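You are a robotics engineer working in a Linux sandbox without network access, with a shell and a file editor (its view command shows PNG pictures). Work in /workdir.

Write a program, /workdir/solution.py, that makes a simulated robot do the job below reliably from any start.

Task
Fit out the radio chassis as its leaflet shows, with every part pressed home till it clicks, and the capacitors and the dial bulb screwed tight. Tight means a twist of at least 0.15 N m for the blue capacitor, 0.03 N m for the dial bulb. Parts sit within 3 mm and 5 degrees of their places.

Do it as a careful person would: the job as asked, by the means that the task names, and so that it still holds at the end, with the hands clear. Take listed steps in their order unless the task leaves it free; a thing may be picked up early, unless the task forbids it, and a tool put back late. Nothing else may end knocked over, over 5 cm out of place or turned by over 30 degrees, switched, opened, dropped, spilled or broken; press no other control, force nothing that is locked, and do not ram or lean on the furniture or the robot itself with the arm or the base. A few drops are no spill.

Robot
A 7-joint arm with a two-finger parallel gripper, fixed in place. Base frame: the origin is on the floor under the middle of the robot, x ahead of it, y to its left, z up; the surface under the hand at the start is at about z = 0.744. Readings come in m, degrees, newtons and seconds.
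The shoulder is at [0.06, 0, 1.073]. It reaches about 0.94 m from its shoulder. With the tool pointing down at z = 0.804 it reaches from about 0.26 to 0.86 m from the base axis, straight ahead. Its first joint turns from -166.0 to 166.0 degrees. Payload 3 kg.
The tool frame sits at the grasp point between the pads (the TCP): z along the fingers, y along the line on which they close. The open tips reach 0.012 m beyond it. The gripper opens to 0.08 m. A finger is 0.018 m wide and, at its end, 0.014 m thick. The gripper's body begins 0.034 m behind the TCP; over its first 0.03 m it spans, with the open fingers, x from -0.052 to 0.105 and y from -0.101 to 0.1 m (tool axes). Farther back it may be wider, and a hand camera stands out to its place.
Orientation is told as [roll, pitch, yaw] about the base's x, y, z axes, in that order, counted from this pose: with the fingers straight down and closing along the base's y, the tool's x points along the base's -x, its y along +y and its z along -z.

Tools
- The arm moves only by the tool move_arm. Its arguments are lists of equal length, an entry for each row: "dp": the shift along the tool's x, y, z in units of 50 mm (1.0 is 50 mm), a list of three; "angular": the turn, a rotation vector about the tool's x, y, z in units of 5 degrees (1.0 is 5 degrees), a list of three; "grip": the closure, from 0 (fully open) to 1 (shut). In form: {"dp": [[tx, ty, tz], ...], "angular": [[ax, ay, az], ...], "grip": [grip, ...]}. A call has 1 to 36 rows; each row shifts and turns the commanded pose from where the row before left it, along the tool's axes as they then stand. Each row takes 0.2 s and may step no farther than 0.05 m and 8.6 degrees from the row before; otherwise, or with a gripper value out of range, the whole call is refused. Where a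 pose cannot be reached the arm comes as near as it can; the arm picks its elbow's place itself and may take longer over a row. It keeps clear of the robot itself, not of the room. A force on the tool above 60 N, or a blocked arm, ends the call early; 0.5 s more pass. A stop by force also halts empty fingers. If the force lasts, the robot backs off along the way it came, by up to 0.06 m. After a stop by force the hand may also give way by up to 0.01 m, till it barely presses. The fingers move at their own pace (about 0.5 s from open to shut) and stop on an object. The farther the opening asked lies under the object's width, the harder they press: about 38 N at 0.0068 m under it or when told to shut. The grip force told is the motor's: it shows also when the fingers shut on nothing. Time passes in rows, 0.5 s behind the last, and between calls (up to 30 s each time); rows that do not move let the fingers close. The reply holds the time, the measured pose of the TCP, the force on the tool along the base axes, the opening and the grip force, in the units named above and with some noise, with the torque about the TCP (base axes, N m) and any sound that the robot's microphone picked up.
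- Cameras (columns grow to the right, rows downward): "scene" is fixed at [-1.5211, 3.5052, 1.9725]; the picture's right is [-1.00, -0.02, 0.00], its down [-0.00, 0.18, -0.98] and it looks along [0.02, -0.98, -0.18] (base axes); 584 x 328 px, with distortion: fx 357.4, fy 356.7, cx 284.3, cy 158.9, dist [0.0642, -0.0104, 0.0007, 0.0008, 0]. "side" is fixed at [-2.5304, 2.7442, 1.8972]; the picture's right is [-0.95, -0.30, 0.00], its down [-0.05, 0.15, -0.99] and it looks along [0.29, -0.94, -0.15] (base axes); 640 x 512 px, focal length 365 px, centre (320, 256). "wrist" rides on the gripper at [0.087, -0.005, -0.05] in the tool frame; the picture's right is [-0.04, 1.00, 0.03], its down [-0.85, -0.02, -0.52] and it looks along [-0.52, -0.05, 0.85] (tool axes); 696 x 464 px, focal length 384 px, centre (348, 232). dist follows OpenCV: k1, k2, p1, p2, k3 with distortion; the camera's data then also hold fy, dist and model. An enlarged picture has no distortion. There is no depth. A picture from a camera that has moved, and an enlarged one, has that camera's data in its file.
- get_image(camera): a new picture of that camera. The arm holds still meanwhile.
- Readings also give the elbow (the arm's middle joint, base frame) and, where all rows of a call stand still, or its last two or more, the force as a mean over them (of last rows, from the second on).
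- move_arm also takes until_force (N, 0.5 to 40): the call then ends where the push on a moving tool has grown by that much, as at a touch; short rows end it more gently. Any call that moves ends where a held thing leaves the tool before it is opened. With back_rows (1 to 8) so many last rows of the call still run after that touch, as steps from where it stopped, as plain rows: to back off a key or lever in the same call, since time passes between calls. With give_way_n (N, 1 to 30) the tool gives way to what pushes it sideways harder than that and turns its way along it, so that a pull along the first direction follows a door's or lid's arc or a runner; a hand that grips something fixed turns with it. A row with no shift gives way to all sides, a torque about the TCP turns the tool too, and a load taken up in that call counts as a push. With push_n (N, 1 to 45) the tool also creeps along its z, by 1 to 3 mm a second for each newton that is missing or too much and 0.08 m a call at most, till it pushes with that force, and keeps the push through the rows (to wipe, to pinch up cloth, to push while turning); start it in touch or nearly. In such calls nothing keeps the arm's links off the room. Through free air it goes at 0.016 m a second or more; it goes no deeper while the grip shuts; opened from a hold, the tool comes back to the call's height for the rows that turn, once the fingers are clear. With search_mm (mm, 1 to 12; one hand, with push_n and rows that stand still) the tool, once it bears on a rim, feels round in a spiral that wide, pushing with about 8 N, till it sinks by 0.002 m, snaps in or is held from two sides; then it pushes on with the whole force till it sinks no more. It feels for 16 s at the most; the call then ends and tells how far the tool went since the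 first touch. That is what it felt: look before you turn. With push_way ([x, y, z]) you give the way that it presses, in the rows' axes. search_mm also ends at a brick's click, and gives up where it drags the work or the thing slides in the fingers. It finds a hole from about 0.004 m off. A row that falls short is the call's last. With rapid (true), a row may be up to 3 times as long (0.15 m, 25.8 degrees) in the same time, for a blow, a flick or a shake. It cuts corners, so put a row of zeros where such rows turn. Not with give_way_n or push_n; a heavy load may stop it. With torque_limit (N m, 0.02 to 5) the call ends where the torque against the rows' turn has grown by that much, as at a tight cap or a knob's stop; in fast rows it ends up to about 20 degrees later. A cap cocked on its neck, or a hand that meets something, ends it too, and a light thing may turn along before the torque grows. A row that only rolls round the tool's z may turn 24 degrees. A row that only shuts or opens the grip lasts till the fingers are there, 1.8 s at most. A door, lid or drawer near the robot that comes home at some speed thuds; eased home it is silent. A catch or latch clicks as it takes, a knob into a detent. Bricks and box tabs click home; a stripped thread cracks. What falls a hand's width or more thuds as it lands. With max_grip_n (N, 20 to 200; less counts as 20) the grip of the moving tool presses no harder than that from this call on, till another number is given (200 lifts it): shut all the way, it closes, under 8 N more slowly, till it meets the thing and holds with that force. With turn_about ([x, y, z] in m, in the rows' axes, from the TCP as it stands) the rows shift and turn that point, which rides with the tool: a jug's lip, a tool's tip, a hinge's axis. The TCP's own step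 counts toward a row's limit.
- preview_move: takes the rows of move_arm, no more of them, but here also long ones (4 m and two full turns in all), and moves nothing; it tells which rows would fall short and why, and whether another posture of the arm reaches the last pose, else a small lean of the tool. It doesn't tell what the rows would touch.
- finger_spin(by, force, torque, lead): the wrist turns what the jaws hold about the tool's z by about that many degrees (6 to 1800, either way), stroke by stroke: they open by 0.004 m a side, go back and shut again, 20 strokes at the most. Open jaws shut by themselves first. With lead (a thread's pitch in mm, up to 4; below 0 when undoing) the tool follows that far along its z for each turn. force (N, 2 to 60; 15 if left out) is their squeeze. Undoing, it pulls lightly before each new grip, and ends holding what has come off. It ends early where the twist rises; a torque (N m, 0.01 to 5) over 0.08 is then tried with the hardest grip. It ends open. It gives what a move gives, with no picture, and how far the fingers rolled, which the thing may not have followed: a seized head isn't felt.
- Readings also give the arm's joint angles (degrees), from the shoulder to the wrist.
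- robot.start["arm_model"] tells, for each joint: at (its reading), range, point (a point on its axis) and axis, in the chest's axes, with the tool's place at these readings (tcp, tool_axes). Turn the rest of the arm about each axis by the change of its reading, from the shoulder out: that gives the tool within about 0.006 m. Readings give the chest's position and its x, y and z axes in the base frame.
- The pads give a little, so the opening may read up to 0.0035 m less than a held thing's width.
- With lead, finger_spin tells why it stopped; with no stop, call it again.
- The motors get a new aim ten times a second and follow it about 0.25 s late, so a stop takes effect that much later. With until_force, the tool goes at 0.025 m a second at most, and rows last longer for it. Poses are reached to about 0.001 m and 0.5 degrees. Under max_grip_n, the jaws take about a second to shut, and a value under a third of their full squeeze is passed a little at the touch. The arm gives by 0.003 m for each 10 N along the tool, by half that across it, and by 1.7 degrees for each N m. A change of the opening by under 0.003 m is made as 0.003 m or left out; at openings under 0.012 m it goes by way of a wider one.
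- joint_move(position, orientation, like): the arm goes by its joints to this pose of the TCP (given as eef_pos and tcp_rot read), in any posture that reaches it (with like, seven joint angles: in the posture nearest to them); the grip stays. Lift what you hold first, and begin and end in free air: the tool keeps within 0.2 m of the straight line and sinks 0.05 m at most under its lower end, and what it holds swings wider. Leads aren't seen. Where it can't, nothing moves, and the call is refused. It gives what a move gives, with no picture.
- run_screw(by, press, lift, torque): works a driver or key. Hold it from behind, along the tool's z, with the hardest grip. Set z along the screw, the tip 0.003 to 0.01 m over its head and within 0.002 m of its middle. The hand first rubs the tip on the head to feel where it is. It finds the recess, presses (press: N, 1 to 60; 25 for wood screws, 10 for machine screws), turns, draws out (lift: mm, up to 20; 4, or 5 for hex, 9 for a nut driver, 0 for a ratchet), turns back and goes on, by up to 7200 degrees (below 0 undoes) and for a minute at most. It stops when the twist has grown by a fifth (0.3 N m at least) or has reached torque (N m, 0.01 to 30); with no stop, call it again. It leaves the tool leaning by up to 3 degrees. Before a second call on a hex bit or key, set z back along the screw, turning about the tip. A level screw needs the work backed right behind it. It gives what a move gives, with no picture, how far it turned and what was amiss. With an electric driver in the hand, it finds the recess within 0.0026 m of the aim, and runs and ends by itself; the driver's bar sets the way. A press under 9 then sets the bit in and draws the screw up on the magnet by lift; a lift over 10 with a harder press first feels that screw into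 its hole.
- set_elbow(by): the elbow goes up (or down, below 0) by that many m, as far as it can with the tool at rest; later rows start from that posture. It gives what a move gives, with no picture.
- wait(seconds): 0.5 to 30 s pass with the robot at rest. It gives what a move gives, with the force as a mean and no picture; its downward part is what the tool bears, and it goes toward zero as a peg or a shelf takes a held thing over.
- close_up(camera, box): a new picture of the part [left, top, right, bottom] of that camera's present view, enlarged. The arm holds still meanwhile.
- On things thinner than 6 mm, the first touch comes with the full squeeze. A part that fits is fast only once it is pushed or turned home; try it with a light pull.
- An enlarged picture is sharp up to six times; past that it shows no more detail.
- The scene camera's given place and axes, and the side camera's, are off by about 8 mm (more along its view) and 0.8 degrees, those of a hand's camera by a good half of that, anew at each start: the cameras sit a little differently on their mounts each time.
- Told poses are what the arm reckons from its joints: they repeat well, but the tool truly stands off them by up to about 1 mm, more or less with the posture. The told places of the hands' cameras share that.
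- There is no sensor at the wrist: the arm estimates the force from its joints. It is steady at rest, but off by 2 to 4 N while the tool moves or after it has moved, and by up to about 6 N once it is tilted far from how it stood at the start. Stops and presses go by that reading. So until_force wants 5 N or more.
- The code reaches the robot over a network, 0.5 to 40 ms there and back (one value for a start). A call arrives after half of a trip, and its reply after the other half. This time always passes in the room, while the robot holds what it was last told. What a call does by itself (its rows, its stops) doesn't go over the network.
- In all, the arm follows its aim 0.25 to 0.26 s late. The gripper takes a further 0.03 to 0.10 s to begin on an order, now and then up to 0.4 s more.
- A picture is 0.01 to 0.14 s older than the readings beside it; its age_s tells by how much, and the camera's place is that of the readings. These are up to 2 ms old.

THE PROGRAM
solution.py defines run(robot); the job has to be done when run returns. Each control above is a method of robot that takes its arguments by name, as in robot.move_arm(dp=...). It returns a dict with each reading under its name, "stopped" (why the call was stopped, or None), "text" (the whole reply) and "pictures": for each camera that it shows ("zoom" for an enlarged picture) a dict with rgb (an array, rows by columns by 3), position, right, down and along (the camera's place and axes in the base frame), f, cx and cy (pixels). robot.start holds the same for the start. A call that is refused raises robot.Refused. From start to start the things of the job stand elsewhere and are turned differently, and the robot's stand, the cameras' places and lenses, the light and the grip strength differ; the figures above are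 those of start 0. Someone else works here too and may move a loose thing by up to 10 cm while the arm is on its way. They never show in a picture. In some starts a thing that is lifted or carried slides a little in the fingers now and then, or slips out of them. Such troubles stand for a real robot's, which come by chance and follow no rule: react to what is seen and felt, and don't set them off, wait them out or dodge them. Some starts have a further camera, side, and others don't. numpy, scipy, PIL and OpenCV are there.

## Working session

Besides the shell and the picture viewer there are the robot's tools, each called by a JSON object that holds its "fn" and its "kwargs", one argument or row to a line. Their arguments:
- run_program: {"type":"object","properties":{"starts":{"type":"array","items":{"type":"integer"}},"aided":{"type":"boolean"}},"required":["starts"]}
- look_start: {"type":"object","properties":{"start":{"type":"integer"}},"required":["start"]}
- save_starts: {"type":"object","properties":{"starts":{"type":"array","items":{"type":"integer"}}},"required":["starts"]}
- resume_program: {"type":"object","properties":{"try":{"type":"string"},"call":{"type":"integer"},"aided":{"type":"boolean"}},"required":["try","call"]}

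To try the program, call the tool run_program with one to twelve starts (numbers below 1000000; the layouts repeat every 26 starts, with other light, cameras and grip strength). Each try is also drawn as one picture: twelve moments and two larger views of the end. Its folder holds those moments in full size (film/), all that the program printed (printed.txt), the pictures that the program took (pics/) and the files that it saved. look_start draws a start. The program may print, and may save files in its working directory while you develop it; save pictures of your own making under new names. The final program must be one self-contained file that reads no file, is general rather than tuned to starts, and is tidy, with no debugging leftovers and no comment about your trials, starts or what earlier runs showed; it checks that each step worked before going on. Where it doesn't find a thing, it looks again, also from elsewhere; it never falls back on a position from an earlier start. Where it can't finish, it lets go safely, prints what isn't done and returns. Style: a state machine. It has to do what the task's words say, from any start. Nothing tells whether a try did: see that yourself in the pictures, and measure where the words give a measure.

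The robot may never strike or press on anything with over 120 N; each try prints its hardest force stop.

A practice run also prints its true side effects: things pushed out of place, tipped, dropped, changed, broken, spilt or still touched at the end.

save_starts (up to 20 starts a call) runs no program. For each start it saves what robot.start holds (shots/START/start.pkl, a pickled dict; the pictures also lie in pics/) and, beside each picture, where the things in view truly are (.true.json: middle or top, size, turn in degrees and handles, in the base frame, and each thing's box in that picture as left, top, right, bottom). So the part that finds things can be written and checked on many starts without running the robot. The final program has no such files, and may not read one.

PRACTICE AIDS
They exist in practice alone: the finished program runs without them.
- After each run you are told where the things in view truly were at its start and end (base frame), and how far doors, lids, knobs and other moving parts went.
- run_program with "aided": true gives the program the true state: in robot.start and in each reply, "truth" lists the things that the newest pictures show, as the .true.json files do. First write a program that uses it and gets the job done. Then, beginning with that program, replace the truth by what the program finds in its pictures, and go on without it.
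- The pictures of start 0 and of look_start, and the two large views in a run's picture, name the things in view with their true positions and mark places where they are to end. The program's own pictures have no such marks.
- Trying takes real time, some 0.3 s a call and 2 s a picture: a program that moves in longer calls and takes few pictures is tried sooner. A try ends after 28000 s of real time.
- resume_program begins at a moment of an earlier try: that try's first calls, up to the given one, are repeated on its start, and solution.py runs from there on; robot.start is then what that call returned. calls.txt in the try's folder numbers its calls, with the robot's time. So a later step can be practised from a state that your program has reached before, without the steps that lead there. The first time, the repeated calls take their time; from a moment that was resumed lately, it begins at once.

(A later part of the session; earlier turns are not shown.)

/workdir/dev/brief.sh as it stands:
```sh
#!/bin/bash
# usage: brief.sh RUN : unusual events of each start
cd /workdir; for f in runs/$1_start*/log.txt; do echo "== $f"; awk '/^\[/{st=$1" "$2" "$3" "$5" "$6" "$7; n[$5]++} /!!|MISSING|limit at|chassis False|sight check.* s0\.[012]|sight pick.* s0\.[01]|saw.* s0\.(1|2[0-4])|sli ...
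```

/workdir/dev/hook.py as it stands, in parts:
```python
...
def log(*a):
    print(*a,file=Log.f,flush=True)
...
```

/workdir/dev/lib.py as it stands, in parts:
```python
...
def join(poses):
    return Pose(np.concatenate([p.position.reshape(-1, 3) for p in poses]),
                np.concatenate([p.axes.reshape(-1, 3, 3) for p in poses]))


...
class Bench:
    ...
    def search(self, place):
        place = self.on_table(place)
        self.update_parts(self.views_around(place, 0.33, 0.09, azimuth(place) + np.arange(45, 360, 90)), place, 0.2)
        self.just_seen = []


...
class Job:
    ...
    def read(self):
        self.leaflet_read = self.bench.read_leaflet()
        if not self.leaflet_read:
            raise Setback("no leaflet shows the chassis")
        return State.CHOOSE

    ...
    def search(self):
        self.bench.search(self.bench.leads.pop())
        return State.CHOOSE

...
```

```bash
cd /workdir; sed -i 's/| cut -c1-${2:-170}; done/| grep -v "chassis False" | cut -c1-${2:-170} | awk "NR<=22||\/END\/"; done/' dev/brief.sh; awk '/#29[0-9] .*INSERT capacitor/{f=1} f{print} /#313 p75 INSERT/{exit}' runs/038_start91/log.txt | sed -E 's/mean force: \[[^]]*\]//' | cut -c1-420; grep -h finger_spin runs/038_start{96,85}/log.txt | sed -E 's/mean force: \[[^]]*\]//; s/\{.*\}//; s/F \[.*w / /' | cut -c1-260
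```

```text
[473s #297 p73 cpu37] INSERT capacitor
   held capacitor s0.64 tilt 0 (true 0) err [ 0.7 -0.1 -0.3] | prior  [ 0.5 -0.3  0.1] slid 0.5
   chassis True moved [-0.7 -0.1 -0.1] 0.0 err [-0.  -0.3]
   held capacitor s0.62 tilt 0 (true 1) err [ 0.9 -1.   0.3] | prior  [ 0.7 -1.1 -0.1] slid 0.4
   chassis True moved [ 0.  -0.4 -0. ] -0.02 err [ 0.  -0.7]
      #308 move_arm {'until_force': 7} [640.4  33.7 854.4] F [1.2, -0.7, -1.0] T [0.12, 0.14, -0.11] w 0.0251 | stopped in row 8: UF
   short 3.5 aside [-0.4 -0.1]
[486s #308 p75 cpu38] SCREW capacitor
      #309 finger_spin {'by': 1400, 'lead': 1.5, 'force': 20, 'torque': 0.2} [640.3  34.1 853.7] F [0.4, -1.2, -1.2] T [0.1, 0.06, 0.03] w 0.0403 |  / fingers rolled: 1010.0 / strokes: 8 / stopped: the twist at the wrist rose to the torque asked for
      #310 finger_spin {'by': -1400, 'lead': -1.5, 'force': 40} [640.4  33.8 857.4] F [0.4, -0.5, -0.6] T [0.11, -0.06, -0.01] w 0.039 |  / fingers rolled: -941.0 / strokes: 7
   !! SETBACK the part does not screw home [0.64  0.034 0.857] [ -36.   31.   40.  119.  -31.   40. -206.]
[632s #311 p75 cpu38] RECOVER capacitor
      #313 move_arm {'until_force': 15} [639.4  33.5 857. ] F [-2.7, -0.8, -1.3] T [0.15, 0.05, 0.03] w 0.0247 | stopped in row 3: UF
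[634s #313 p75 cpu38] INSERT capacitor
   held capacitor s0.43 tilt 1 (true 10) err [-2.7  1.5 -6.9] | prior  [-3.8  1.5 -6.9] slid 2.4
   chassis False moved [0. 0. 0.] 0.0 err [-11.    0.3]
   chassis False moved [0. 0. 0.] 0.0 err [ 58.  -56.7]
   chassis False moved [0. 0. 0.] 0.0 err [60.3 -8.6]
   chassis False moved [0. 0. 0.] 0.0 err [161.3  27.2]
   !! SETBACK the chassis is not seen [0.53  0.09  0.997] [-14.  -5.  34. 137. -38.  55. -48.]
[646s #323 p78 cpu41] RECOVER capacitor
[650s #324 p78 cpu41] INSERT capacitor
   held capacitor s0.38 tilt 11 (true 4) err [-4.9  1.1 -9.1] | prior  [  0.2   1.7 -11.8] slid 12.4
   chassis False moved [0. 0. 0.] 0.0 err [-26.  -45.7]
   chassis False moved [0. 0. 0.] 0.0 err [ 42.  -60.7]
   chassis False moved [0. 0. 0.] 0.0 err [ 91.9 -58.1]
   chassis False moved [0. 0. 0.] 0.0 err [104.1 -36.4]
   !! SETBACK the chassis is not seen [0.544 0.09  1.   ] [ -9.   1.  29. 129. -34.  64. -39.]
[660s #333 p81 cpu44] RECOVER capacitor
[663s #334 p81 cpu44] INSERT capacitor
   held capacitor s0.15 tilt 0 (true 4) err [  2.8   1.4 -11.2] | prior  [  2.4   1.4 -11.4] slid 0.1
   chassis False moved [0. 0. 0.] 0.0 err [-51.  -55.7]
      #338 move_arm {} [630.8  60.9 950.4] F [1.0, -2.1, -0.9] T [0.18, 0.08, -0.22] w 0.0 | stopped in row 4: the held thing left the tool; the commanded pose is now the measured one
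   !! SETBACK stopped in row 4: the held thing left the tool; the commanded pose is now the measured one [0.631 0.061 0.95 ] [-12.  22.  25. 107. -27.  71. -38.]
[668s #338 p82 cpu44] RECOVER capacitor
[670s #339 p82 cpu44] SEARCH capacitor
   MISSING {'capacitor': 1, 'glass valve': 1}
[683s #351 p86 cpu46] SEARCH capacitor
   MISSING {'capacitor': 1, 'grey valve': 1, 'glass valve': 1}
[697s #363 p90 cpu48] SEARCH capacitor
   MISSING {'capacitor': 1}
[712s #375 p94 cpu51] INSPECT capacitor
   saw capacitor s0.57 tilt 90 (true 90) err [ 0.2 -1.1 -0.3]
   MISSING {'capacitor': 1}
   grasp capacitor use2 c8.3 skew-0 lean0 roll-0 at [11. -0.  3.] w25.9 open40 xyz [ 0.579 -0.349  0.758]
[724s #381 p96 cpu51] PICK capacitor
   sight pick capacitor s0.64 tilt 90 (true 90) err [ 0.9 -0.9 -0.1] off [0.7 0.2 0.2]
      #388 move_arm {} [ 580.9 -360.3  760.2] F [0.7, -0.9, -1.0] T [0.14, 0.01, -0.02] w 0.0247 | 
[735s #389 p97 cpu52] SET_DOWN capacitor
      #393 move_arm {'until_force': 7} [ 507.7 -337.   759.9] F [0.0, -1.8, 0.0] T [0.35, 0.05, 0.02] w 0.0247 | stopped in row 13: UF
[747s #395 p97 cpu52] INSPECT capacitor
   saw capacitor s0.57 tilt 89 (true 90) err [-0.3 -1.4 -1. ]
   MISSING {'capacitor': 1}
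   grasp capacitor use1 c2.9 skew0 lean45 roll-0 at [ 9. -0. 17.] w25.9 open40 xyz [ 0.496 -0.337  0.757]
[755s #402 p99 cpu52] PICK capacitor
   sight pick capacitor s0.62 tilt 89 (true 90) err [ 0.1 -0.9 -0.9] off [0.5 0.6 0.1]
      #409 move_arm {} [ 513.5 -333.2  763.4] F [0.9, 0.2, -1.6] T [-0.17, 0.24, -0.06] w 0.025 | 
[765s #410 p100 cpu52] SET_DOWN capacitor
   held capacitor s0.63 tilt 0 (true 1) err [ 0.2 -0.5  0. ] | prior  [ 0.2 -0.9  0.3] slid 0.8
      #416 move_arm {'until_force': 7} [ 491.9 -344.3  796.1] F [0.6, -2.7, 1.7] T [0.13, 0.04, 0.16] w 0.025 | stopped in row 13: UF
[778s #418 p101 cpu52] INSPECT capacitor
   saw capacitor s0.45 tilt 0 (true 0) err [-0.7 -1.2  0.6]
   MISSING {'capacitor': 1}
   grasp capacitor use0 c0.2 skew0 lean90 roll-0 at [-0. -0. 26.] w26.0 open40 xyz [ 0.495 -0.342  0.779]
[789s #425 p103 cpu53] PICK capacitor
   sight pick capacitor s0.77 tilt 0 (true 0) err [-0.9 -0.5  0.5] off [-0.2  0.7 -0.1]
      #432 move_arm {} [ 495.7 -342.3  804.6] F [0.3, -1.6, -0.2] T [0.21, 0.06, 0.04] w 0.0251 | 
[798s #433 p104 cpu53] INSERT capacitor
   held capacitor s0.66 tilt 8 (true 8) err [ 1.6 -0.1 -0.2] | prior  [-1.9 -1.1  0.6] slid 8.4
   chassis False moved [0. 0. 0.] 0.0 err [-43.  -82.7]
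   chassis False moved [0. 0. 0.] 0.0 err [-44.  -83.7]
   chassis False moved [0. 0. 0.] 0.0 err [0.4 0.3]
   chassis False moved [0. 0. 0.] 0.0 err [ 1.6 -0.1]
   !! SETBACK the chassis is not seen [0.543 0.09  0.999] [ -9.   1.  29. 129. -33.  64. -38.]
[811s #443 p107 cpu56] RECOVER capacitor
[814s #444 p107 cpu56] INSERT capacitor
   held capacitor s0.70 tilt 0 (true 0) err [ 1.  -0.4 -1.1] | prior  [ 1.9 -0.8 -1.2] slid 0.6
   chassis False moved [0. 0. 0.] 0.0 err [-57.  -80.7]
   chassis False moved [0. 0. 0.] 0.0 err [-57.  -80.7]
   chassis False moved [0. 0. 0.] 0.0 err [ 0.6 -0.3]
   chassis False moved [0. 0. 0.] 0.0 err [3.8 1.3]
   !! SETBACK the chassis is not seen [0.53  0.09  0.997] [ -9.  -5.  30. 137. -38.  55. -48.]
[824s #453 p110 cpu59] RECOVER capacitor
[827s #454 p110 cpu59] INSERT capacitor
   held capacitor s0.71 tilt 0 (true 0) err [ 1.1  0.2 -0.4] | prior  [ 1.5  0.  -0.4] slid 0.3
   chassis False moved [0. 0. 0.] 0.0 err [-57.  -80.7]
   chassis False moved [0. 0. 0.] 0.0 err [-57.  -80.7]
   chassis False moved [0. 0. 0.] 0.0 err [ 0.8 -0.3]
   chassis False moved [0. 0. 0.] 0.0 err [3.4 0.9]
   !! SETBACK the chassis is not seen [0.543 0.091 1.   ] [ -6.   1.  26. 129. -33.  64. -38.]
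[837s #463 p113 cpu61] RECOVER capacitor
[840s #464 p113 cpu61] INSERT capacitor
   held capacitor s0.72 tilt 1 (true 0) err [ 1.2  0.  -1. ] | prior  [ 1.2  0.1 -0.5] slid 0.3
   chassis False moved [0. 0. 0.] 0.0 err [-57.  -80.7]
   chassis False moved [0. 0. 0.] 0.0 err [-57.  -80.7]
   chassis False moved [0. 0. 0.] 0.0 err [ 0.7 -0.5]
   chassis False moved [0. 0. 0.] 0.0 err [3.6 0.8]
   !! SETBACK the chassis is not seen [0.542 0.091 0.999] [ -3.   1.  23. 129. -33.  64. -39.]
[850s #473 p116 cpu64] RECOVER capacitor
[853s #474 p116 cpu64] SET_DOWN capacitor
   held capacitor s0.75 tilt 0 (true 0) err [0.8 0.5 0.1] | prior  [ 1.2  0.1 -0.3] slid 0.6
      #479 move_arm {'until_force': 7} [344.8 425.5 804.1] F [0.4, -0.4, -1.0] T [0.0, 0.03, 0.03] w 0.025 | stopped in row 13: UF
[866s #481 p117 cpu64] INSPECT capacitor
   saw capacitor s0.34 tilt 0 (true 0) err [ 1.  -0.2  0.6]
   MISSING {'capacitor': 1}
   grasp capacitor use0 c0.3 skew0 lean90 roll0 at [-0. -0. 26.] w26.0 open40 xyz [0.344 0.426 0.779]
[874s #487 p119 cpu65] PICK capacitor
   sight pick capacitor s0.45 tilt 0 (true 0) err [ 1.  -0.4  0.5] off [-0.  -0.2 -0.1]
      #494 move_arm {} [344.2 426.3 804.4] F [-0.5, -1.3, -1.1] T [0.11, -0.06, -0.01] w 0.025 | 
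[884s #495 p120 cpu65] INSERT capacitor
   held capacitor s0.15 tilt 0 (true 23) err [10.  -0.3  1.4] | prior  [9.5 0.2 1.3] slid 0.4
   chassis False moved [0. 0. 0.] 0.0 err [-67.  -78.7]
   chassis False moved [0. 0. 0.] 0.0 err [-67.  -78.7]
   chassis False moved [0. 0. 0.] 0.0 err [ 1.1 -0.1]
   chassis False moved [0. 0. 0.] 0.0 err [ 1.9 -0.3]
   !! SETBACK the chassis is not seen [0.543 0.091 0.999] [  4.   1.  16. 129. -33.  64. -39.]
[897s #505 p123 cpu68] RECOVER capacitor
[900s #506 p123 cpu68] INSERT capacitor
   held capacitor s0.16 tilt 0 (true 23) err [ 9.4 -0.3  1.8] | prior  [ 9.4 -0.4  1.1] slid 0.3
   chassis False moved [0. 0. 0.] 0.0 err [-70.  -78.7]
   chassis False moved [0. 0. 0.] 0.0 err [-70.  -78.7]
   chassis False moved [0. 0. 0.] 0.0 err [1.1 0.3]
   chassis False moved [0. 0. 0.] 0.0 err [ 1.9 -0.3]
   !! SETBACK the chassis is not seen [0.557 0.088 1.001] [  5.   6.  13. 122. -28.  70. -30.]
[910s #515 p126 cpu70] RECOVER capacitor
[913s #516 p126 cpu70] INSERT capacitor
   held capacitor s0.19 tilt 0 (true 23) err [9.6 0.2 1.8] | prior  [9.3 0.6 1.5] slid 0.2
   chassis False moved [0. 0. 0.] 0.0 err [-70.  -78.7]
   chassis False moved [0. 0. 0.] 0.0 err [-70.  -78.7]
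   chassis False moved [0. 0. 0.] 0.0 err [0.5 0.2]
   chassis False moved [0. 0. 0.] 0.0 err [ 1.2 -0.7]
   !! SETBACK the chassis is not seen [0.557 0.088 1.001] [  6.   5.  12. 122. -27.  70. -31.]
[923s #525 p129 cpu73] RECOVER capacitor
[926s #526 p129 cpu73] INSERT capacitor
   held capacitor s0.14 tilt 0 (true 24) err [12.2 -0.4 -1.9] | prior  [12.2 -0.3 -1.9] slid 0.1
   chassis False moved [0. 0. 0.] 0.0 err [-71.  -78.7]
   chassis False moved [0. 0. 0.] 0.0 err [-71.  -78.7]
   chassis False moved [0. 0. 0.] 0.0 err [ 0.6 -1.2]
   chassis False moved [0. 0. 0.] 0.0 err [ 1.2 -0.6]
   !! SETBACK the chassis is not seen [0.557 0.088 1.001] [  7.   6.  11. 122. -27.  70. -30.]
[935s #535 p132 cpu76] RECOVER capacitor
[939s #536 p132 cpu76] SET_DOWN capacitor
      #537 move_arm {} [ 532.4 -364.4  865.3] F [1.7, -0.4, 0.1] T [0.19, 0.15, 0.01] w 0.0 | stopped in row 21: the held thing left the tool; the commanded pose is now the measured one
   !! SETBACK stopped in row 21: the held thing left the tool; the commanded pose is now the measured one [ 0.532 -0.364  0.865] [-29.  25.  -9. 117.   7.  38. -31.]
[944s #537 p132 cpu76] RECOVER capacitor
[947s #539 p132 cpu76] SEARCH capacitor
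   MISSING {'capacitor': 1}
[960s #551 p136 cpu77] INSPECT capacitor
   saw capacitor s0.63 tilt 90 (true 90) err [-0.4 -0.8 -0.1]
   MISSING {'capacitor': 1}
   grasp capacitor use1 c3.3 skew-0 lean45 roll0 at [ 9. -0. 17.] w25.9 open40 xyz [ 0.509 -0.426  0.758]
[968s #557 p138 cpu77] PICK capacitor
   sight pick capacitor s0.67 tilt 90 (true 90) err [-0.8 -1.1 -0. ] off [-0.4 -0.4  0.1]
      #564 move_arm {} [ 504.5 -407.6  763.8] F [0.2, -1.0, -2.6] T [0.0, 0.07, -0.11] w 0.025 | 
[978s #565 p139 cpu78] SET_DOWN capacitor
   held capacitor s0.63 tilt 0 (true 1) err [-0.3 -1.   0.7] | prior  [-0.5 -1.   0.5] slid 0.3
      #571 move_arm {'until_force': 7} [ 525.9 -365.6  797.2] F [0.6, -2.4, 2.5] T [0.23, 0.09, 0.24] w 0.025 | stopped in row 13: UF
[991s #573 p140 cpu78] INSPECT capacitor
   saw capacitor s0.43 tilt 0 (true 0) err [-0.9 -1.   0.6]
   MISSING {'capacitor': 1}
   grasp capacitor use0 c0.2 skew-0 lean90 roll0 at [ 0. -0. 26.] w26.0 open40 xyz [ 0.53  -0.365  0.779]
[1003s #580 p142 cpu78] PICK capacitor
   sight pick capacitor s0.69 tilt 0 (true 0) err [-1.1 -0.5  0.7] off [-0.2  0.5  0. ]
      #587 move_arm {} [ 530.7 -364.7  804.7] F [0.7, -1.2, -1.1] T [0.11, 0.01, 0.06] w 0.025 | 
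[1013s #588 p143 cpu78] INSERT capacitor
   held capacitor s0.65 tilt 0 (true 0) err [ 0.7  0.1 -0.7] | prior  [ 0.7 -0.2 -0.5] slid 0.5
   chassis False moved [0. 0. 0.] 0.0 err [-71.  -78.7]
   chassis False moved [0. 0. 0.] 0.0 err [-71.  -78.7]
   chassis False moved [0. 0. 0.] 0.0 err [1.2 0.3]
   chassis False moved [0. 0. 0.] 0.0 err [ 3.7 -0.3]
   !! SETBACK the chassis is not seen [0.543 0.091 0.999] [  2.   1.  18. 129. -33.  64. -38.]
[1025s #598 p146 cpu81] RECOVER capacitor
[1028s #599 p146 cpu81] INSERT capacitor
   held capacitor s0.69 tilt 0 (true 0) err [ 1.  -1.  -0.3] | prior  [ 0.8 -1.  -0.8] slid 0.2
   chassis False moved [0. 0. 0.] 0.0 err [-71.  -78.7]
   chassis False moved [0. 0. 0.] 0.0 err [-71.  -78.7]
   chassis False moved [0. 0. 0.] 0.0 err [1.2 0.1]
   chassis False moved [0. 0. 0.] 0.0 err [ 3.7 -0.3]
   !! SETBACK the chassis is not seen [0.544 0.09  0.999] [  2.   1.  18. 129. -33.  64. -38.]
[1038s #608 p149 cpu84] RECOVER capacitor
[1042s #609 p149 cpu84] INSERT capacitor
   held capacitor s0.70 tilt 0 (true 0) err [ 0.5 -0.8 -0.6] | prior  [ 0.7 -0.6 -1.2] slid 0.3
   chassis False moved [0. 0. 0.] 0.0 err [-71.  -78.7]
   chassis False moved [0. 0. 0.] 0.0 err [-71.  -78.7]
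   chassis False moved [0. 0. 0.] 0.0 err [1.1 0. ]
   chassis False moved [0. 0. 0.] 0.0 err [ 3.4 -0.1]
   !! SETBACK the chassis is not seen [0.543 0.091 0.999] [  1.   1.  19. 129. -33.  64. -39.]
[1052s #618 p152 cpu87] RECOVER capacitor
[1055s #619 p152 cpu87] INSERT capacitor
   held capacitor s0.67 tilt 0 (true 0) err [ 0.9 -1.1 -0.2] | prior  [ 0.8 -1.1 -0.7] slid 0.3
   chassis False moved [0. 0. 0.] 0.0 err [-71.  -78.7]
   chassis False moved [0. 0. 0.] 0.0 err [-71.  -78.7]
   chassis False moved [0. 0. 0.] 0.0 err [1.  0.2]
   chassis False moved [0. 0. 0.] 0.0 err [ 3.5 -0.2]
   !! SETBACK the chassis is not seen [0.543 0.09  0.999] [  2.   1.  18. 129. -33.  64. -39.]
[1065s #628 p155 cpu90] RECOVER capacitor
[1068s #629 p155 cpu90] SET_DOWN capacitor
   held capacitor s0.70 tilt 1 (true 0) err [ 0.1 -0.9 -0.8] | prior  [ 0.6 -1.5 -0.5] slid 0.5
      #634 move_arm {'until_force': 7} [ 496.2 -340.8  804.9] F [0.6, -1.1, -0.6] T [0.13, 0.05, 0.06] w 0.025 | stopped in row 13: UF
[1081s #636 p156 cpu90] INSPECT capacitor
   saw capacitor s0.47 tilt 0 (true 0) err [-0.2 -0.8  0.7]
   MISSING {'capacitor': 1}
   grasp capacitor use0 c0.2 skew0 lean90 roll-0 at [ 0.  0. 26.] w26.0 open40 xyz [ 0.496 -0.341  0.779]
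[1089s #642 p158 cpu91] PICK capacitor
   sight pick capacitor s0.79 tilt 0 (true 0) err [-0.1 -0.5  0.6] off [ 0.2  0.4 -0.1]
      #649 move_arm {} [ 495.6 -340.9  805. ] F [0.2, -1.2, -1.1] T [0.16, 0.02, 0.1] w 0.025 | 
[1099s #650 p159 cpu91] INSERT capacitor
   held capacitor s0.72 tilt 0 (true 0) err [ 0.6 -0.7 -0.6] | prior  [ 0.3 -0.7 -0.9] slid 0.3
   chassis False moved [0. 0. 0.] 0.0 err [-71.  -78.7]
   chassis False moved [0. 0. 0.] 0.0 err [-71.  -78.7]
   chassis False moved [0. 0. 0.] 0.0 err [1.2 0.2]
   chassis False moved [0. 0. 0.] 0.0 err [ 3.5 -0.1]
   !! SETBACK the chassis is not seen [0.543 0.09  0.999] [  6.   1.  15. 129. -34.  64. -38.]
[1112s #660 p162 cpu94] RECOVER capacitor
[1115s #661 p162 cpu94] INSERT capacitor
   held capacitor s0.69 tilt 0 (true 0) err [ 0.4 -0.8 -0.5] | prior  [ 0.5 -1.  -0.4] slid 0.1
   chassis False moved [0. 0. 0.] 0.0 err [-71.  -78.7]
   chassis False moved [0. 0. 0.] 0.0 err [-71.  -78.7]
   chassis False moved [0. 0. 0.] 0.0 err [1.3 0.1]
   chassis False moved [0. 0. 0.] 0.0 err [3.6 0.1]
   !! SETBACK the chassis is not seen [0.543 0.09  1.   ] [  6.   1.  14. 129. -33.  64. -39.]
[1125s #670 p165 cpu97] RECOVER capacitor
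[1128s #671 p165 cpu97] INSERT capacitor
   held capacitor s0.67 tilt 0 (true 0) err [ 0.9 -1.  -0.6] | prior  [ 0.5 -1.3 -0.9] slid 0.4
   chassis False moved [0. 0. 0.] 0.0 err [-71.  -78.7]
   chassis False moved [0. 0. 0.] 0.0 err [-71.  -78.7]
   chassis False moved [0. 0. 0.] 0.0 err [ 1.  -0.1]
   chassis False moved [0. 0. 0.] 0.0 err [ 3.8 -0.4]
   !! SETBACK the chassis is not seen [0.543 0.09  0.998] [  6.   1.  14. 129. -34.  64. -38.]
[1138s #680 p168 cpu100] RECOVER capacitor
[1141s #681 p168 cpu100] INSERT capacitor
   held capacitor s0.65 tilt 0 (true 0) err [ 1.  -0.5 -0.2] | prior  [ 0.9 -0.9  0. ] slid 0.2
   chassis False moved [0. 0. 0.] 0.0 err [-71.  -78.7]
   chassis False moved [0. 0. 0.] 0.0 err [-71.  -78.7]
   chassis False moved [0. 0. 0.] 0.0 err [0.9 0.3]
   chassis False moved [0. 0. 0.] 0.0 err [ 3.6 -0.1]
   !! SETBACK the chassis is not seen [0.543 0.091 0.999] [  6.   1.  14. 129. -33.  64. -39.]
[1151s #690 p171 cpu102] RECOVER capacitor
[1154s #691 p171 cpu102] SET_DOWN capacitor
   held capacitor s0.70 tilt 0 (true 0) err [ 0.5 -0.7 -0.9] | prior  [ 0.9 -0.7 -1. ] slid 0.3
[1168s #699 p172 cpu102] INSPECT capacitor
   saw capacitor s0.46 tilt 0 (true 0) err [-0.4 -1.4  0.6]
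   MISSING {'capacitor': 1}
   grasp capacitor use0 c0.2 skew0 lean90 roll-0 at [-0. -0. 26.] w26.0 open40 xyz [ 0.52  -0.305  0.779]
[1175s #705 p174 cpu103] PICK capacitor
   sight pick capacitor s0.80 tilt 0 (true 0) err [-0.2 -0.7  0.7] off [0.2 0.7 0.1]
      #712 move_arm {} [ 518.9 -304.8  805. ] F [1.4, -0.4, 0.1] T [0.19, 0.16, -0.07] w 0.0251 | 
[1185s #713 p175 cpu103] INSERT capacitor
   held capacitor s0.71 tilt 0 (true 1) err [ 0.9 -0.1  0.3] | prior  [ 0.8 -0.4  0.2] slid 0.3
   chassis False moved [0. 0. 0.] 0.0 err [-71.  -78.7]
   chassis False moved [0. 0. 0.] 0.0 err [-71.  -78.7]
   chassis False moved [0. 0. 0.] 0.0 err [1.2 0.1]
   chassis False moved [0. 0. 0.] 0.0 err [ 3.8 -0.1]
   !! SETBACK the chassis is not seen [0.543 0.091 0.998] [  7.   1.  13. 129. -34.  64. -38.]
[1197s #723 p178 cpu106] RECOVER capacitor
[1200s #724 p178 cpu106] INSERT capacitor
   held capacitor s0.64 tilt 0 (true 0) err [ 0.9 -0.5 -0. ] | prior  [ 0.8 -0.5 -0.4] slid 0.2
   chassis False moved [0. 0. 0.] 0.0 err [-71.  -78.7]
   chassis False moved [0. 0. 0.] 0.0 err [-71.  -78.7]
   chassis False moved [0. 0. 0.] 0.0 err [ 1.2 -0. ]
   chassis False moved [0. 0. 0.] 0.0 err [ 3.6 -0.2]
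   !! SETBACK the chassis is not seen [0.543 0.09  0.999] [  7.   1.  13. 129. -33.  64. -39.]
[1210s #733 p181 cpu108] RECOVER capacitor
[1213s #734 p181 cpu108] INSERT capacitor
   held capacitor s0.64 tilt 0 (true 0) err [ 0.5 -0.7  0. ] | prior  [ 0.5 -0.9  0.4] slid 0.2
   chassis False moved [0. 0. 0.] 0.0 err [-71.  -78.7]
   chassis False moved [0. 0. 0.] 0.0 err [-71.  -78.7]
   chassis False moved [0. 0. 0.] 0.0 err [ 1.4 -0. ]
   chassis False moved [0. 0. 0.] 0.0 err [ 3.6 -0.2]
   !! SETBACK the chassis is not seen [0.543 0.091 1.   ] [  7.   1.  13. 129. -33.  64. -38.]
[1223s #743 p184 cpu111] RECOVER capacitor
[1227s #744 p184 cpu111] INSERT capacitor
   held capacitor s0.64 tilt 0 (true 0) err [ 0.1 -0.7 -0.5] | prior  [ 0.1 -0.8  0.1] slid 0.2
   chassis False moved [0. 0. 0.] 0.0 err [-71.  -78.7]
   chassis False moved [0. 0. 0.] 0.0 err [-71.  -78.7]
   chassis False moved [0. 0. 0.] 0.0 err [ 1.1 -0.1]
   chassis False moved [0. 0. 0.] 0.0 err [ 3.6 -0.1]
   !! SETBACK the chassis is not seen [0.543 0.091 1.   ] [  7.   1.  13. 129. -34.  64. -38.]
[1236s #753 p187 cpu114] RECOVER capacitor
[1240s #754 p187 cpu114] SET_DOWN capacitor
   held capacitor s0.71 tilt 0 (true 0) err [-0.2 -0.6 -0.1] | prior  [ 0.2 -0.7  0.5] slid 0.1
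      #759 move_arm {'until_force': 7} [ 507.  -398.4  805.3] F [0.2, -0.8, -2.6] T [0.19, -0.04, -0.02] w 0.0251 | stopped in row 13: UF
[1253s #761 p188 cpu114] INSPECT capacitor
   saw capacitor s0.51 tilt 0 (true 0) err [-0.9 -1.   0.6]
   MISSING {'capacitor': 1}
   grasp capacitor use0 c0.2 skew-0 lean90 roll-0 at [ 0. -0. 26.] w26.0 open40 xyz [ 0.507 -0.399  0.779]
[1261s #767 p190 cpu114] PICK capacitor
   sight pick capacitor s0.76 tilt 0 (true 0) err [-0.6 -0.2  0.7] off [0.4 0.8 0.1]
      #774 move_arm {} [ 506.3 -398.7  805.8] F [1.0, -0.1, -1.1] T [0.08, -0.05, -0.08] w 0.0252 | 
      #775 move_arm {} [ 506.8 -398.6  843. ] F [1.2, -1.0, -2.7] T [0.23, 0.04, 0.02] w 0.0 | stopped in row 4: the held thing left the tool; the commanded pose is now the measured one
   !! SETBACK stopped in row 4: the held thing left the tool; the commanded pose is now the measured one [ 0.507 -0.399  0.843] [-29.  28. -13. 117.  10.  36. -13.]
[1272s #775 p191 cpu114] RECOVER capacitor
[1275s #777 p191 cpu114] SEARCH capacitor
   MISSING {'capacitor': 1}
[1289s #789 p195 cpu115] INSPECT capacitor
   saw capacitor s0.48 tilt 0 (true 0) err [-0.1 -1.9  0.7]
   MISSING {'capacitor': 1}
   grasp capacitor use0 c0.3 skew-0 lean90 roll-0 at [ 0.  0. 26.] w26.0 open40 xyz [ 0.507 -0.399  0.779]
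[1296s #795 p197 cpu116] PICK capacitor
   sight pick capacitor s0.70 tilt 0 (true 0) err [-0.2 -1.5  0.6] off [-0.1  0.4 -0.1]
      #802 move_arm {} [ 506.8 -399.2  805.1] F [0.7, 0.3, -0.3] T [0.03, 0.04, -0.09] w 0.025 | 
[1306s #803 p198 cpu116] INSERT capacitor
   held capacitor s0.59 tilt 0 (true 0) err [ 1.6  0.1 -0.7] | prior  [ 2.1 -0.4 -0.2] slid 0.6
   chassis False moved [0. 0. 0.] 0.0 err [-71.  -78.7]
   chassis False moved [0. 0. 0.] 0.0 err [-71.  -78.7]
   chassis False moved [0. 0. 0.] 0.0 err [1.  0.1]
   chassis False moved [0. 0. 0.] 0.0 err [3.1 0.6]
   !! SETBACK the chassis is not seen [0.529 0.09  0.996] [  2.  -4.  19. 137. -39.  56. -47.]
[1318s #813 p201 cpu119] RECOVER capacitor
[1322s #814 p201 cpu119] INSERT capacitor
   held capacitor s0.69 tilt 1 (true 0) err [ 1.1 -0.2 -0.8] | prior  [ 1.5 -0.3 -3. ] slid 2.3
   chassis False moved [0. 0. 0.] 0.0 err [-71.  -78.7]
   chassis False moved [0. 0. 0.] 0.0 err [-71.  -78.7]
   chassis False moved [0. 0. 0.] 0.0 err [1.1 0.2]
   chassis False moved [0. 0. 0.] 0.0 err [ 3.5 -0.1]
   !! SETBACK the chassis is not seen [0.543 0.091 1.   ] [  4.   1.  17. 129. -34.  64. -38.]
[1332s #823 p204 cpu121] RECOVER capacitor
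[1335s #824 p204 cpu121] INSERT capacitor
   held capacitor s0.65 tilt 0 (true 0) err [ 0.6 -0.8 -0.9] | prior  [ 0.7 -1.1 -0.7] slid 0.1
   chassis False moved [0. 0. 0.] 0.0 err [-71.  -78.7]
   chassis False moved [0. 0. 0.] 0.0 err [-71.  -78.7]
   chassis False moved [0. 0. 0.] 0.0 err [1.8 0.8]
   chassis False moved [0. 0. 0.] 0.0 err [2.8 0.1]
   !! SETBACK the chassis is not seen [0.557 0.088 1.   ] [  5.   6.  14. 122. -27.  71. -30.]
[1344s #833 p207 cpu124] RECOVER capacitor
[1348s #834 p207 cpu124] INSERT capacitor
   held capacitor s0.70 tilt 0 (true 0) err [ 0.1 -0.4 -0.4] | prior  [ 0.  -0.6 -0.4] slid 0.1
   chassis False moved [0. 0. 0.] 0.0 err [-71.  -78.7]
   chassis False moved [0. 0. 0.] 0.0 err [-71.  -78.7]
   chassis False moved [0. 0. 0.] 0.0 err [2.1 0.3]
   chassis False moved [0. 0. 0.] 0.0 err [2.4 0.2]
   !! SETBACK the chassis is not seen [0.556 0.088 1.002] [  6.   6.  13. 122. -27.  71. -31.]
[1358s #843 p210 cpu127] RECOVER capacitor
[1361s #844 p210 cpu127] SET_DOWN capacitor
   held capacitor s0.64 tilt 0 (true 0) err [-0.6 -0.3 -0.5] | prior  [-0.2 -0.1 -0.1] slid 0.5
      #849 move_arm {'until_force': 7} [344.  424.2 806.5] F [-0.7, -0.7, 0.2] T [0.16, -0.09, 0.1] w 0.025 | stopped in row 13: UF
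[1373s #851 p211 cpu127] INSPECT capacitor
   saw capacitor s0.33 tilt 0 (true 0) err [ 0.7 -0.1  0.5]
   MISSING {'capacitor': 1}
   grasp capacitor use0 c0.3 skew0 lean90 roll-0 at [-0. -0. 26.] w26.0 open40 xyz [0.344 0.425 0.779]
[1381s #857 p213 cpu128] PICK capacitor
   sight pick capacitor s0.57 tilt 0 (true 0) err [0.6 0.1 0.4] off [-0.1  0.3 -0.2]
      #864 move_arm {} [343.5 424.7 804.6] F [0.6, -0.2, -1.5] T [0.06, -0.04, 0.06] w 0.0252 | 
[1392s #865 p214 cpu128] INSERT capacitor
   held capacitor s0.62 tilt 7 (true 5) err [ 0.9 -0.3 -2.2] | prior  [-2.4 -0.9  0. ] slid 7.0
   chassis False moved [0. 0. 0.] 0.0 err [-94.  -62.7]
   chassis False moved [0. 0. 0.] 0.0 err [-94.  -62.7]
   chassis False moved [0. 0. 0.] 0.0 err [1.1 0.2]
   chassis False moved [0. 0. 0.] 0.0 err [3.5 1.8]
   !! SETBACK the chassis is not seen [0.584 0.007 1.005] [ -2.  10.  -4. 114.  20.  75.  26.]
[1405s #875 p217 cpu131] RECOVER capacitor
[1409s #876 p217 cpu131] INSERT capacitor
   held capacitor s0.67 tilt 0 (true 2) err [ 1.8 -0.8 -3.4] | prior  [ 2.2 -0.9 -2.8] slid 0.4
   chassis False moved [0. 0. 0.] 0.0 err [-94.  -62.7]
   chassis False moved [0. 0. 0.] 0.0 err [-94.  -62.7]
   chassis False moved [0. 0. 0.] 0.0 err [ 0.9 -0.1]
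   chassis False moved [0. 0. 0.] 0.0 err [3.5 0.8]
   !! SETBACK the chassis is not seen [0.543 0.09  0.999] [ 11.   1.   9. 129. -33.  64. -39.]
[1420s #885 p220 cpu134] RECOVER capacitor
[1424s #886 p220 cpu134] INSERT capacitor
   held capacitor s0.75 tilt 2 (true 2) err [ 1.  -0.4 -0.1] | prior  [ 2.2 -0.8 -2.5] slid 3.3
   chassis False moved [0. 0. 0.] 0.0 err [-94.  -62.7]
   chassis False moved [0. 0. 0.] 0.0 err [-94.  -62.7]
   chassis False moved [0. 0. 0.] 0.0 err [1. 0.]
   chassis False moved [0. 0. 0.] 0.0 err [4.  1.4]
   !! SETBACK the chassis is not seen [0.529 0.09  0.997] [  8.  -4.  12. 137. -40.  56. -46.]
[1433s #895 p223 cpu137] RECOVER capacitor
[1437s #896 p223 cpu137] INSERT capacitor
   held capacitor s0.75 tilt 0 (true 0) err [ 1.1 -0.  -0.6] | prior  [ 1.1 -0.7 -0.4] slid 0.3
   chassis False moved [0. 0. 0.] 0.0 err [-94.  -62.7]
   chassis False moved [0. 0. 0.] 0.0 err [-94.  -62.7]
   chassis False moved [0. 0. 0.] 0.0 err [0.9 0. ]
   chassis False moved [0. 0. 0.] 0.0 err [3.4 0.8]
   !! SETBACK the chassis is not seen [0.544 0.09  1.   ] [ 10.   1.  10. 129. -33.  64. -39.]
[1447s #905 p226 cpu140] RECOVER capacitor
[1450s #906 p226 cpu140] SET_DOWN capacitor
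   held capacitor s0.80 tilt 0 (true 0) err [ 0.5  0.5 -0.2] | prior  [ 0.7 -0.1 -0.8] slid 0.4
      #911 move_arm {'until_force': 7} [ 461.8 -318.1  804.6] F [0.7, -0.3, -0.2] T [0.2, 0.15, 0.08] w 0.0252 | stopped in row 13: UF
[1463s #913 p227 cpu140] INSPECT capacitor
   saw capacitor s0.41 tilt 0 (true 0) err [-0.5 -1.6  0.7]
   MISSING {'capacitor': 1}
   grasp capacitor use0 c0.3 skew0 lean90 roll-0 at [-0.  0. 26.] w26.0 open40 xyz [ 0.461 -0.318  0.779]
[1471s #919 p229 cpu141] PICK capacitor
   sight pick capacitor s0.80 tilt 0 (true 0) err [-0.3 -1.1  0.6] off [ 0.3  0.5 -0.1]
      #926 move_arm {} [ 461.3 -316.8  805. ] F [1.3, -1.3, -1.9] T [0.14, 0.02, 0.02] w 0.0254 | 
[1481s #927 p230 cpu141] INSERT capacitor
   held capacitor s0.59 tilt 1 (true 1) err [ 0.6 -0.5 -0.1] | prior  [ 0.5 -0.5  0.1] slid 0.2
   chassis False moved [0. 0. 0.] 0.0 err [-94.  -62.7]
   chassis False moved [0. 0. 0.] 0.0 err [-94.  -62.7]
   chassis False moved [0. 0. 0.] 0.0 err [0.9 0.3]
   chassis False moved [0. 0. 0.] 0.0 err [2.6 0. ]
   !! SETBACK the chassis is not seen [0.543 0.091 0.999] [ 12.   1.   8. 129. -33.  64. -38.]
[1493s #937 p233 cpu144] RECOVER capacitor
[1496s #938 p233 cpu144] INSERT capacitor
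   held capacitor s0.64 tilt 0 (true 1) err [ 0.8 -0.7 -0.6] | prior  [ 0.7 -0.9 -0.9] slid 0.4
   chassis False moved [0. 0. 0.] 0.0 err [-94.  -62.7]
   chassis False moved [0. 0. 0.] 0.0 err [-94.  -62.7]
   chassis False moved [0. 0. 0.] 0.0 err [ 0.9 -0.1]
   chassis False moved [0. 0. 0.] 0.0 err [2.9 0.9]
   !! SETBACK the chassis is not seen [0.543 0.091 0.999] [ 13.   1.   7. 129. -33.  64. -38.]
[1506s #947 p236 cpu147] RECOVER capacitor
[1510s #948 p236 cpu147] INSERT capacitor
   held capacitor s0.70 tilt 0 (true 1) err [ 0.2  0.2 -0.2] | prior  [ 0.5 -0.   0.2] slid 0.2
   chassis False moved [0. 0. 0.] 0.0 err [-94.  -62.7]
   chassis False moved [0. 0. 0.] 0.0 err [-94.  -62.7]
   chassis False moved [0. 0. 0.] 0.0 err [ 1.3 -0.3]
   chassis False moved [0. 0. 0.] 0.0 err [3.  0.6]
   !! SETBACK the chassis is not seen [0.543 0.091 0.999] [ 14.   1.   6. 129. -33.  63. -39.]
[1519s #957 p239 cpu150] RECOVER capacitor
[1522s #958 p239 cpu150] FINISH capacitor
[1522s #958 p239 cpu150] SET_DOWN capacitor
   held capacitor s0.71 tilt 0 (true 0) err [-0.  -0.8 -0.3] | prior  [ 0.2 -1.2 -0.4] slid 0.2
      #963 move_arm {'until_force': 7} [ 472.8 -376.3  805.3] F [1.3, 0.2, -0.5] T [0.06, 0.11, -0.07] w 0.0252 | stopped in row 13: UF
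[1538s #966 p240 cpu150] END 291 ['capacitor', 'capacitor', 'gold valve', 'grey valve', 'red valve', 'glass valve', 'glass valve', 'glass valve', 'coil', 'coil', 'screening can', 'screening can', 'screening can']
      #195 finger_spin  [ 529.7 -134.7  808.2]  0.0204 |  / fingers rolled: 1084.0 / strokes: 8 / stopped: the twist at the wrist rose to the torque asked for
      #196 finger_spin  [ 529.7 -134.8  808.2]  0.0212 |  / fingers rolled: 2.0 / strokes: 2 / stopped: the twist at the wrist rose to the torque asked for
      #360 finger_spin  [415.9 -95.9 840.7]  0.0415 |  / fingers rolled: 1012.0 / strokes: 8 / stopped: the twist at the wrist rose to the torque asked for
      #361 finger_spin  [415.8 -95.8 840.7]  0.0413 |  / fingers rolled: 8.0 / strokes: 2 / stopped: the twist at the wrist rose to the torque asked for
      #435 finger_spin  [358.7 -76.7 838.5]  0.0415 |  / fingers rolled: 1041.0 / strokes: 8 / stopped: the twist at the wrist rose to the torque asked for
      #436 finger_spin  [358.8 -76.7 838.4]  0.0416 |  / fingers rolled: 1.0 / strokes: 2 / stopped: the twist at the wrist rose to the torque asked for
      #192 finger_spin  [ 635.  -176.5  820.6]  0.0207 |  / fingers rolled: 894.0 / strokes: 8 / stopped: the twist at the wrist rose to the torque asked for
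      #193 finger_spin  [ 634.9 -176.5  820.7]  0.0199 |  / fingers rolled: 2.0 / strokes: 2 / stopped: the twist at the wrist rose to the torque asked for
      #329 finger_spin  [654.  -62.2 852. ]  0.0398 |  / fingers rolled: 1002.0 / strokes: 8 / stopped: the twist at the wrist rose to the torque asked for
      #330 finger_spin  [654.  -62.3 852. ]  0.0406 |  / fingers rolled: 2.0 / strokes: 2 / stopped: the twist at the wrist rose to the torque asked for
      #383 finger_spin  [663.4  -5.1 852.8]  0.0406 |  / fingers rolled: 1019.0 / strokes: 9 / stopped: the twist at the wrist rose to the torque asked for
      #384 finger_spin  [663.5  -4.7 852.8]  0.0406 |  / fingers rolled: 2.0 / strokes: 2 / stopped: the twist at the wrist rose to the torque asked for
```

```bash
cd /workdir; python3 - <<'E'
import glob,re
for f in sorted(glob.glob('runs/0[23][2-9]_*/log.txt')):
    L=open(f).read().split('\n'); out=[]
    for i,l in enumerate(L):
        if 'SCREW' in l and '[' in l:
            m=re.search(r'short (\S+)',L[i-1]); 
            if not m: continue
            s=float(m.group(1)); z0=None
            for k in range(i-2,i-4,-1):
                q=re.search(r'\} \[ *(\S+) +(\S+) +(\S+?) *\]',L[k])
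                if q: z0=float(q.group(3)); break
            r=[]
            for k in range(i+1,i+5):
                if 'finger_spin' not in L[k]: break
                z=float(re.search(r'\} \[ *(\S+) +(\S+) +(\S+?) *\]',L[k]).group(3)); r.append(f"{float(re.search(r'rolled: (\S+)',L[k]).group(1)):.0f}"+('' if 'twist' in L[k] else '!'))
            out.append(f"{l.split()[-1][0]} {s}>{'?' if z0 is None else round(s+z-z0,1)} "+','.join(r))
    if out: print(f[5:16],' | '.join(out))
E
for f in runs/03[2-8]*/log.txt; do awk -v f=$f '/^\[/{st=$5" "$6" "$7} /until_force.: 15/{print substr(f,6,11),st,$1}' $f; done | head -30; grep -c "does not click" runs/03[2-8]*/log.txt | awk -F: '{s+=$2} END{print s}'
```

```text
022_start4/ b 3.8>1.1 776 | c 4.9>0.8 1030!,184 | c 5.2>-0.4 990!,209
022_start7/ b 3.5>-1.0 890 | c 3.8>-0.9 999 | c 6.0>0.1 1060!,114
022_start9/ b 3.7>1.3 802 | c 3.3>-0.4 899 | c 3.6>0.0 904
029_start0/ b 4.8>0.1 960,2 | c 4.0>-0.1 1000,2 | c 4.5>1.3 1020!,2
029_start1/ b 3.8>0.5 813,2 | c 4.0>1.4 961,2 | c 4.2>0.6 965,2
029_start9/ b 4.2>0.2 798,3 | c 3.3>-0.5 920,16 | c 3.8>-1.6 911,2
032_start13 b 3.7>-0.5 800,2 | c 4.3>0.4 1011,2 | c 3.5>0.6 1006,2
032_start3/ b 5.7>1.5 871!,136 | c 5.1>1.8 1060!,191 | c 4.8>0.9 1070!,191
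032_start5/ b 3.5>-0.4 751,2 | c 3.5>0.0 899,1 | c 3.5>0.4 912,2
032_start8/ b 3.5>0.8 838,2 | c 5.2>0.0 1050!,94 | c 5.1>1.1 1010!,119
033_start19 b 3.6>1.2 821,2 | c 4.8>1.1 1130!,87 | c 4.7>0.2 1070!,129,2
033_start2/ b 3.4>-0.4 793,1 | c 4.2>-0.1 1030!,111 | c 4.4>-0.4 1060!,87
033_start3/ b 5.2>-0.3 1024,2 | c 4.6>0.5 1030!,216 | c 5.1>-0.1 1070!,191,2
033_start5/ b 3.8>0.4 716,2 | c 3.4>0.3 893,2 | c 3.7>0.3 904,17
034_start56 b 3.5>1.5 771,2 | c 5.2>0.5 1060!,135,2 | c 4.9>0.8 1060!,135
034_start57 b 3.3>-0.6 741,2 | c 3.5>-0.4 882,2 | c 3.5>0.0 904,2
034_start58 b 3.1>0.1 790,2 | c 4.8>0.0 1100!,142 | c 5.1>0.0 1080!,142
034_start62 b 4.6>-0.8 981,2 | c 5.7>0.6 1089,2 | c 3.6>-1.6 936,1
034_start63 b 3.8>0.6 729,2 | c 4.8>1.3 985,13 | c 4.3>0.3 996,2
034_start64 b 4.1>1.0 816,2 | c 5.5>0.7 1170!,135 | c 5.0>2.1 1020!,277
035_start59 b 3.7>-1.8 901,2 | c 3.8>-1.2 1002,1 | c 3.8>-0.9 1012,2
035_start66 b 4.1>-1.6 960,2 | c 5.3>0.5 1060!,111,1
035_start67 b 4.3>1.1 991,2 | c 3.8>0.9 1022,8 | c 3.7>0.8 1026,2
035_start68 b 4.1>0.5 899,2 | c 4.3>1.6 1080!,21 | c 4.3>0.5 1090!,12
035_start69 b 4.6>-0.2 958,2 | c 3.5>-2.1 985,2 | c 4.3>-1.4 987,2
035_start70 b 4.7>-0.3 1067,2
038_start44 b 5.6>0.3 1088,2 | c 4.4>0.9 1032,2 | c 4.2>-0.7 1045,2
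038_start83 b 3.1>0.6 748,2 | c 3.4>0.6 872,2 | c 3.4>0.8 904,2
038_start85 b 3.7>-0.7 894,2 | c 3.8>-0.5 1002,2 | c 3.4>-0.1 1019,2
038_start91 b 3.5>0.7 836,2 | c 3.5>6.5 1010,-941!
038_start92 b 5.0>0.2 950,3 | c 4.9>1.0 1080!,87 | c 4.7>1.2 1070!,122
038_start96 b 5.1>0.0 1084,2 | c 3.9>1.3 1012,8 | c 4.0>-1.5 1041,1
034_start57 RECOVER screening can #951
038_start91 RECOVER capacitor  #313
60
```

```bash
cd /workdir; grep -l "fingers rolled" dev/*.py; grep -n "rolled" dev/*.py | head -5 | cut -c1-200; python3 - <<'E'
import glob,re,numpy as np
n=0;S=[]
for f in sorted(glob.glob('runs/03[3-8]_*/log.txt')):
    if '91' in f: continue
    for l in open(f):
        if l.startswith('['): st=' '.join(l.split()[2:5])
        m=re.match(r' +held (.*) s(\S+) tilt (\S+) \(true (\S+)\) err \[(.*?)\].*slid (\S+)',l)
        if m:
            n+=1; e=np.array(m.group(5).split(),float); S.append(float(m.group(2)))
            if np.abs(e[:2]).max()>2.2 or abs(e[2])>3 or float(m.group(2))<.3 or float(m.group(6))>3.5: print(f[5:16],st,l.strip()[5:120])
print(n,np.percentile(S,[0,1,5,50]))
E
sed -n '/^def fit_part/,/^def colour_match/p' src/30_parts.py | head -90
```

```text
dev/lib.py:1584:        pushed, rolled = (Scene(self.table, solids).to_solids(rim, 2 * MM).min(1) for solids in (self.others, self.loose))
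dev/lib.py:1585:        return shifts[np.argmax(plate.distance(part.centre - shifts) + 5 * pushed + 0.3 * rolled)]
dev/st.py:5:        sh=re.findall(r'short ([-\d.]+)',m[2]); p=m[3] or ''; F=re.findall(r"push_n': (\d+)",p); s2=re.findall(r'short ([-\d.]+)',p); r=re.findall(r'rolled: (\d+)',p)
033_start5/ p94 cpu40] SET_DOWN gold valve s0.72 tilt 8 (true 10) err [-1.2  0.3  0.6] | prior  [-1.5 -0.1  0.2] slid 6.0
034_start62 p165 cpu58] INSERT coil s0.79 tilt 2 (true 1) err [-2.5 -0.5  0.6] | prior  [-1.5 -0.8 -0.1] slid 2.2
034_start62 p178 cpu60] INSERT coil s0.74 tilt 0 (true 2) err [-2.4 -0.3  1.5] | prior  [-2.5 -0.2  1.5] slid 0.2
034_start63 p59 cpu31] INSERT aerial rod s0.66 tilt 88 (true 45) err [-0.4 -0.  -1.6] | prior  [-0.   0.1  1.2] slid 4.5
034_start64 p138 cpu53] SET_DOWN glass valve s0.52 tilt 1 (true 4) err [-2.4  0.9  4.7] | prior  [-1.   0.5  1. ] slid 4.4
034_start64 p138 cpu53] SET_DOWN glass valve s0.56 tilt 0 (true 5) err [-2.1  0.2  4.7] | prior  [-2.   0.1  4.5] slid 0.1
035_start66 p53 cpu33] INSERT fuse s0.66 tilt 97 (true 25) err [ 1.3 -1.2  1.4] | prior  [ 0.2 -0.9 -0.5] slid 4.5
035_start67 p131 cpu55] INSERT red valve s0.67 tilt 0 (true 1) err [-0.3 -0.3  0.5] | prior  [-0.5  0.  -3.3] slid 4.0
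035_start68 p126 cpu70] SET_DOWN glass valve s0.65 tilt 1 (true 2) err [-2.  -0.7  2.8] | prior  [-1.6 -0.5 -1.4] slid 4.5
035_start69 p65 cpu38] INSERT capacitor s0.78 tilt 0 (true 1) err [-1.3  0.2 -0.2] | prior  [ -0.6   0.2 -15. ] slid 14.7
986 [0.37 0.44 0.52 0.68]
def fit_part(views, part, moves, reaches, hidden=nothing_hidden):
    """The part, shifted and turned by about the given moves, so that its outline lies on the views' edges."""
    x, fitted = np.zeros(len(moves)), part
    for reach in reaches:
        offsets, strength, slopes, sides, size = map(
            np.concatenate, zip(*(edges_near(v, fitted, reach, moves, hidden) for v in views)))
        offsets += (slopes @ x)[:, None]
        weight, finest = sides.sum(1), np.hypot(0.7 * size, 0.25 * MM)
        for width in np.geomspace(reach / 1.5, reach / 12, 12):
            blur = np.maximum(width, finest)
            match = strength * np.exp(-0.5 * ((offsets - (slopes @ x)[:, None]) / blur[:, None]) ** 2)
            total = (match ** 2).sum(1) + 1e-12
            weighted = slopes.T * (weight * total / (total + 0.2) / np.hypot(blur / 2, 2 * finest) ** 2)
            x = np.linalg.solve(weighted @ slopes + np.eye(len(x)), weighted @ ((match ** 2 * offsets).sum(1) / total))
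        shift, twist = np.split(x @ moves, 2)
        overall = match.max(1) @ weight / (weight.sum() + 5)
        score = 1 / np.mean((sides.sum(0) + 4) / (match.max(1) @ sides + 4 * overall + 1e-9))
        fitted = Part(part.kind, part.centre + shift, spin(twist) @ part.axis, score)
    return fitted


def colour_match(views, part, white, hidden=nothing_hidden):
```

```bash
cd /workdir; sed -n '/^def fit_held/,/^$/p' src/30_parts.py | head -30; grep -n "def fit_held" -A22 src/42_search.py | head -30; sed -n '/#1191 p228 cpu.*RECOVER/,/#1278 p238/p' runs/038_start83/log.txt | sed -E 's/T \[[^]]*\]//; s/mean force: \[[^]]*\]//' | cut -c1-330 | head -48
```

```text
def fit_held(view, tool, part, hidden):
    """The part as it now lies between the pads; it has slid or swung only if that explains the view clearly better."""
    view = copy(view)
    view.clear = np.full_like(view.clear, 255)
    moves = np.kron(np.eye(2), tool.axes.T)
    moves[4, :3] = np.cross(tool.axes[:, 1], part.centre - tool.position)
    aside, better = (0.003, 1.5) if angle_between(tool.axes[:, 2], -UP) > 30 else (0.0007, 1.13)
    firm = moves * np.array([0.0004, 0.0003, 0.0007, 0.003, 0.005, 0.003])[:, None]
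    loose = moves * np.array([aside, 0.0003, 0.004, 0.003, 0.08, 0.003])[:, None]
    stayed = fit_part([view], part, firm, (0.002, 0.001), hidden)
    starts = [replace(part, centre=part.centre - sunk * MM * UP + swung * moves[4, :3],
                      axis=spin(swung * moves[4, 3:]) @ part.axis)
              for sunk, swung in ((0, 0), (4, 0), (-4, 0), (8, 0), (12, 0), (0, 0.12), (0, -0.12))]
    slid = max((fit_part([view], start, loose, (0.004, 0.002, 0.001), hidden) for start in starts), key=lambda p: p.score)
    return slid if slid.score > max(better * stayed.score, 0.35) else stayed
```

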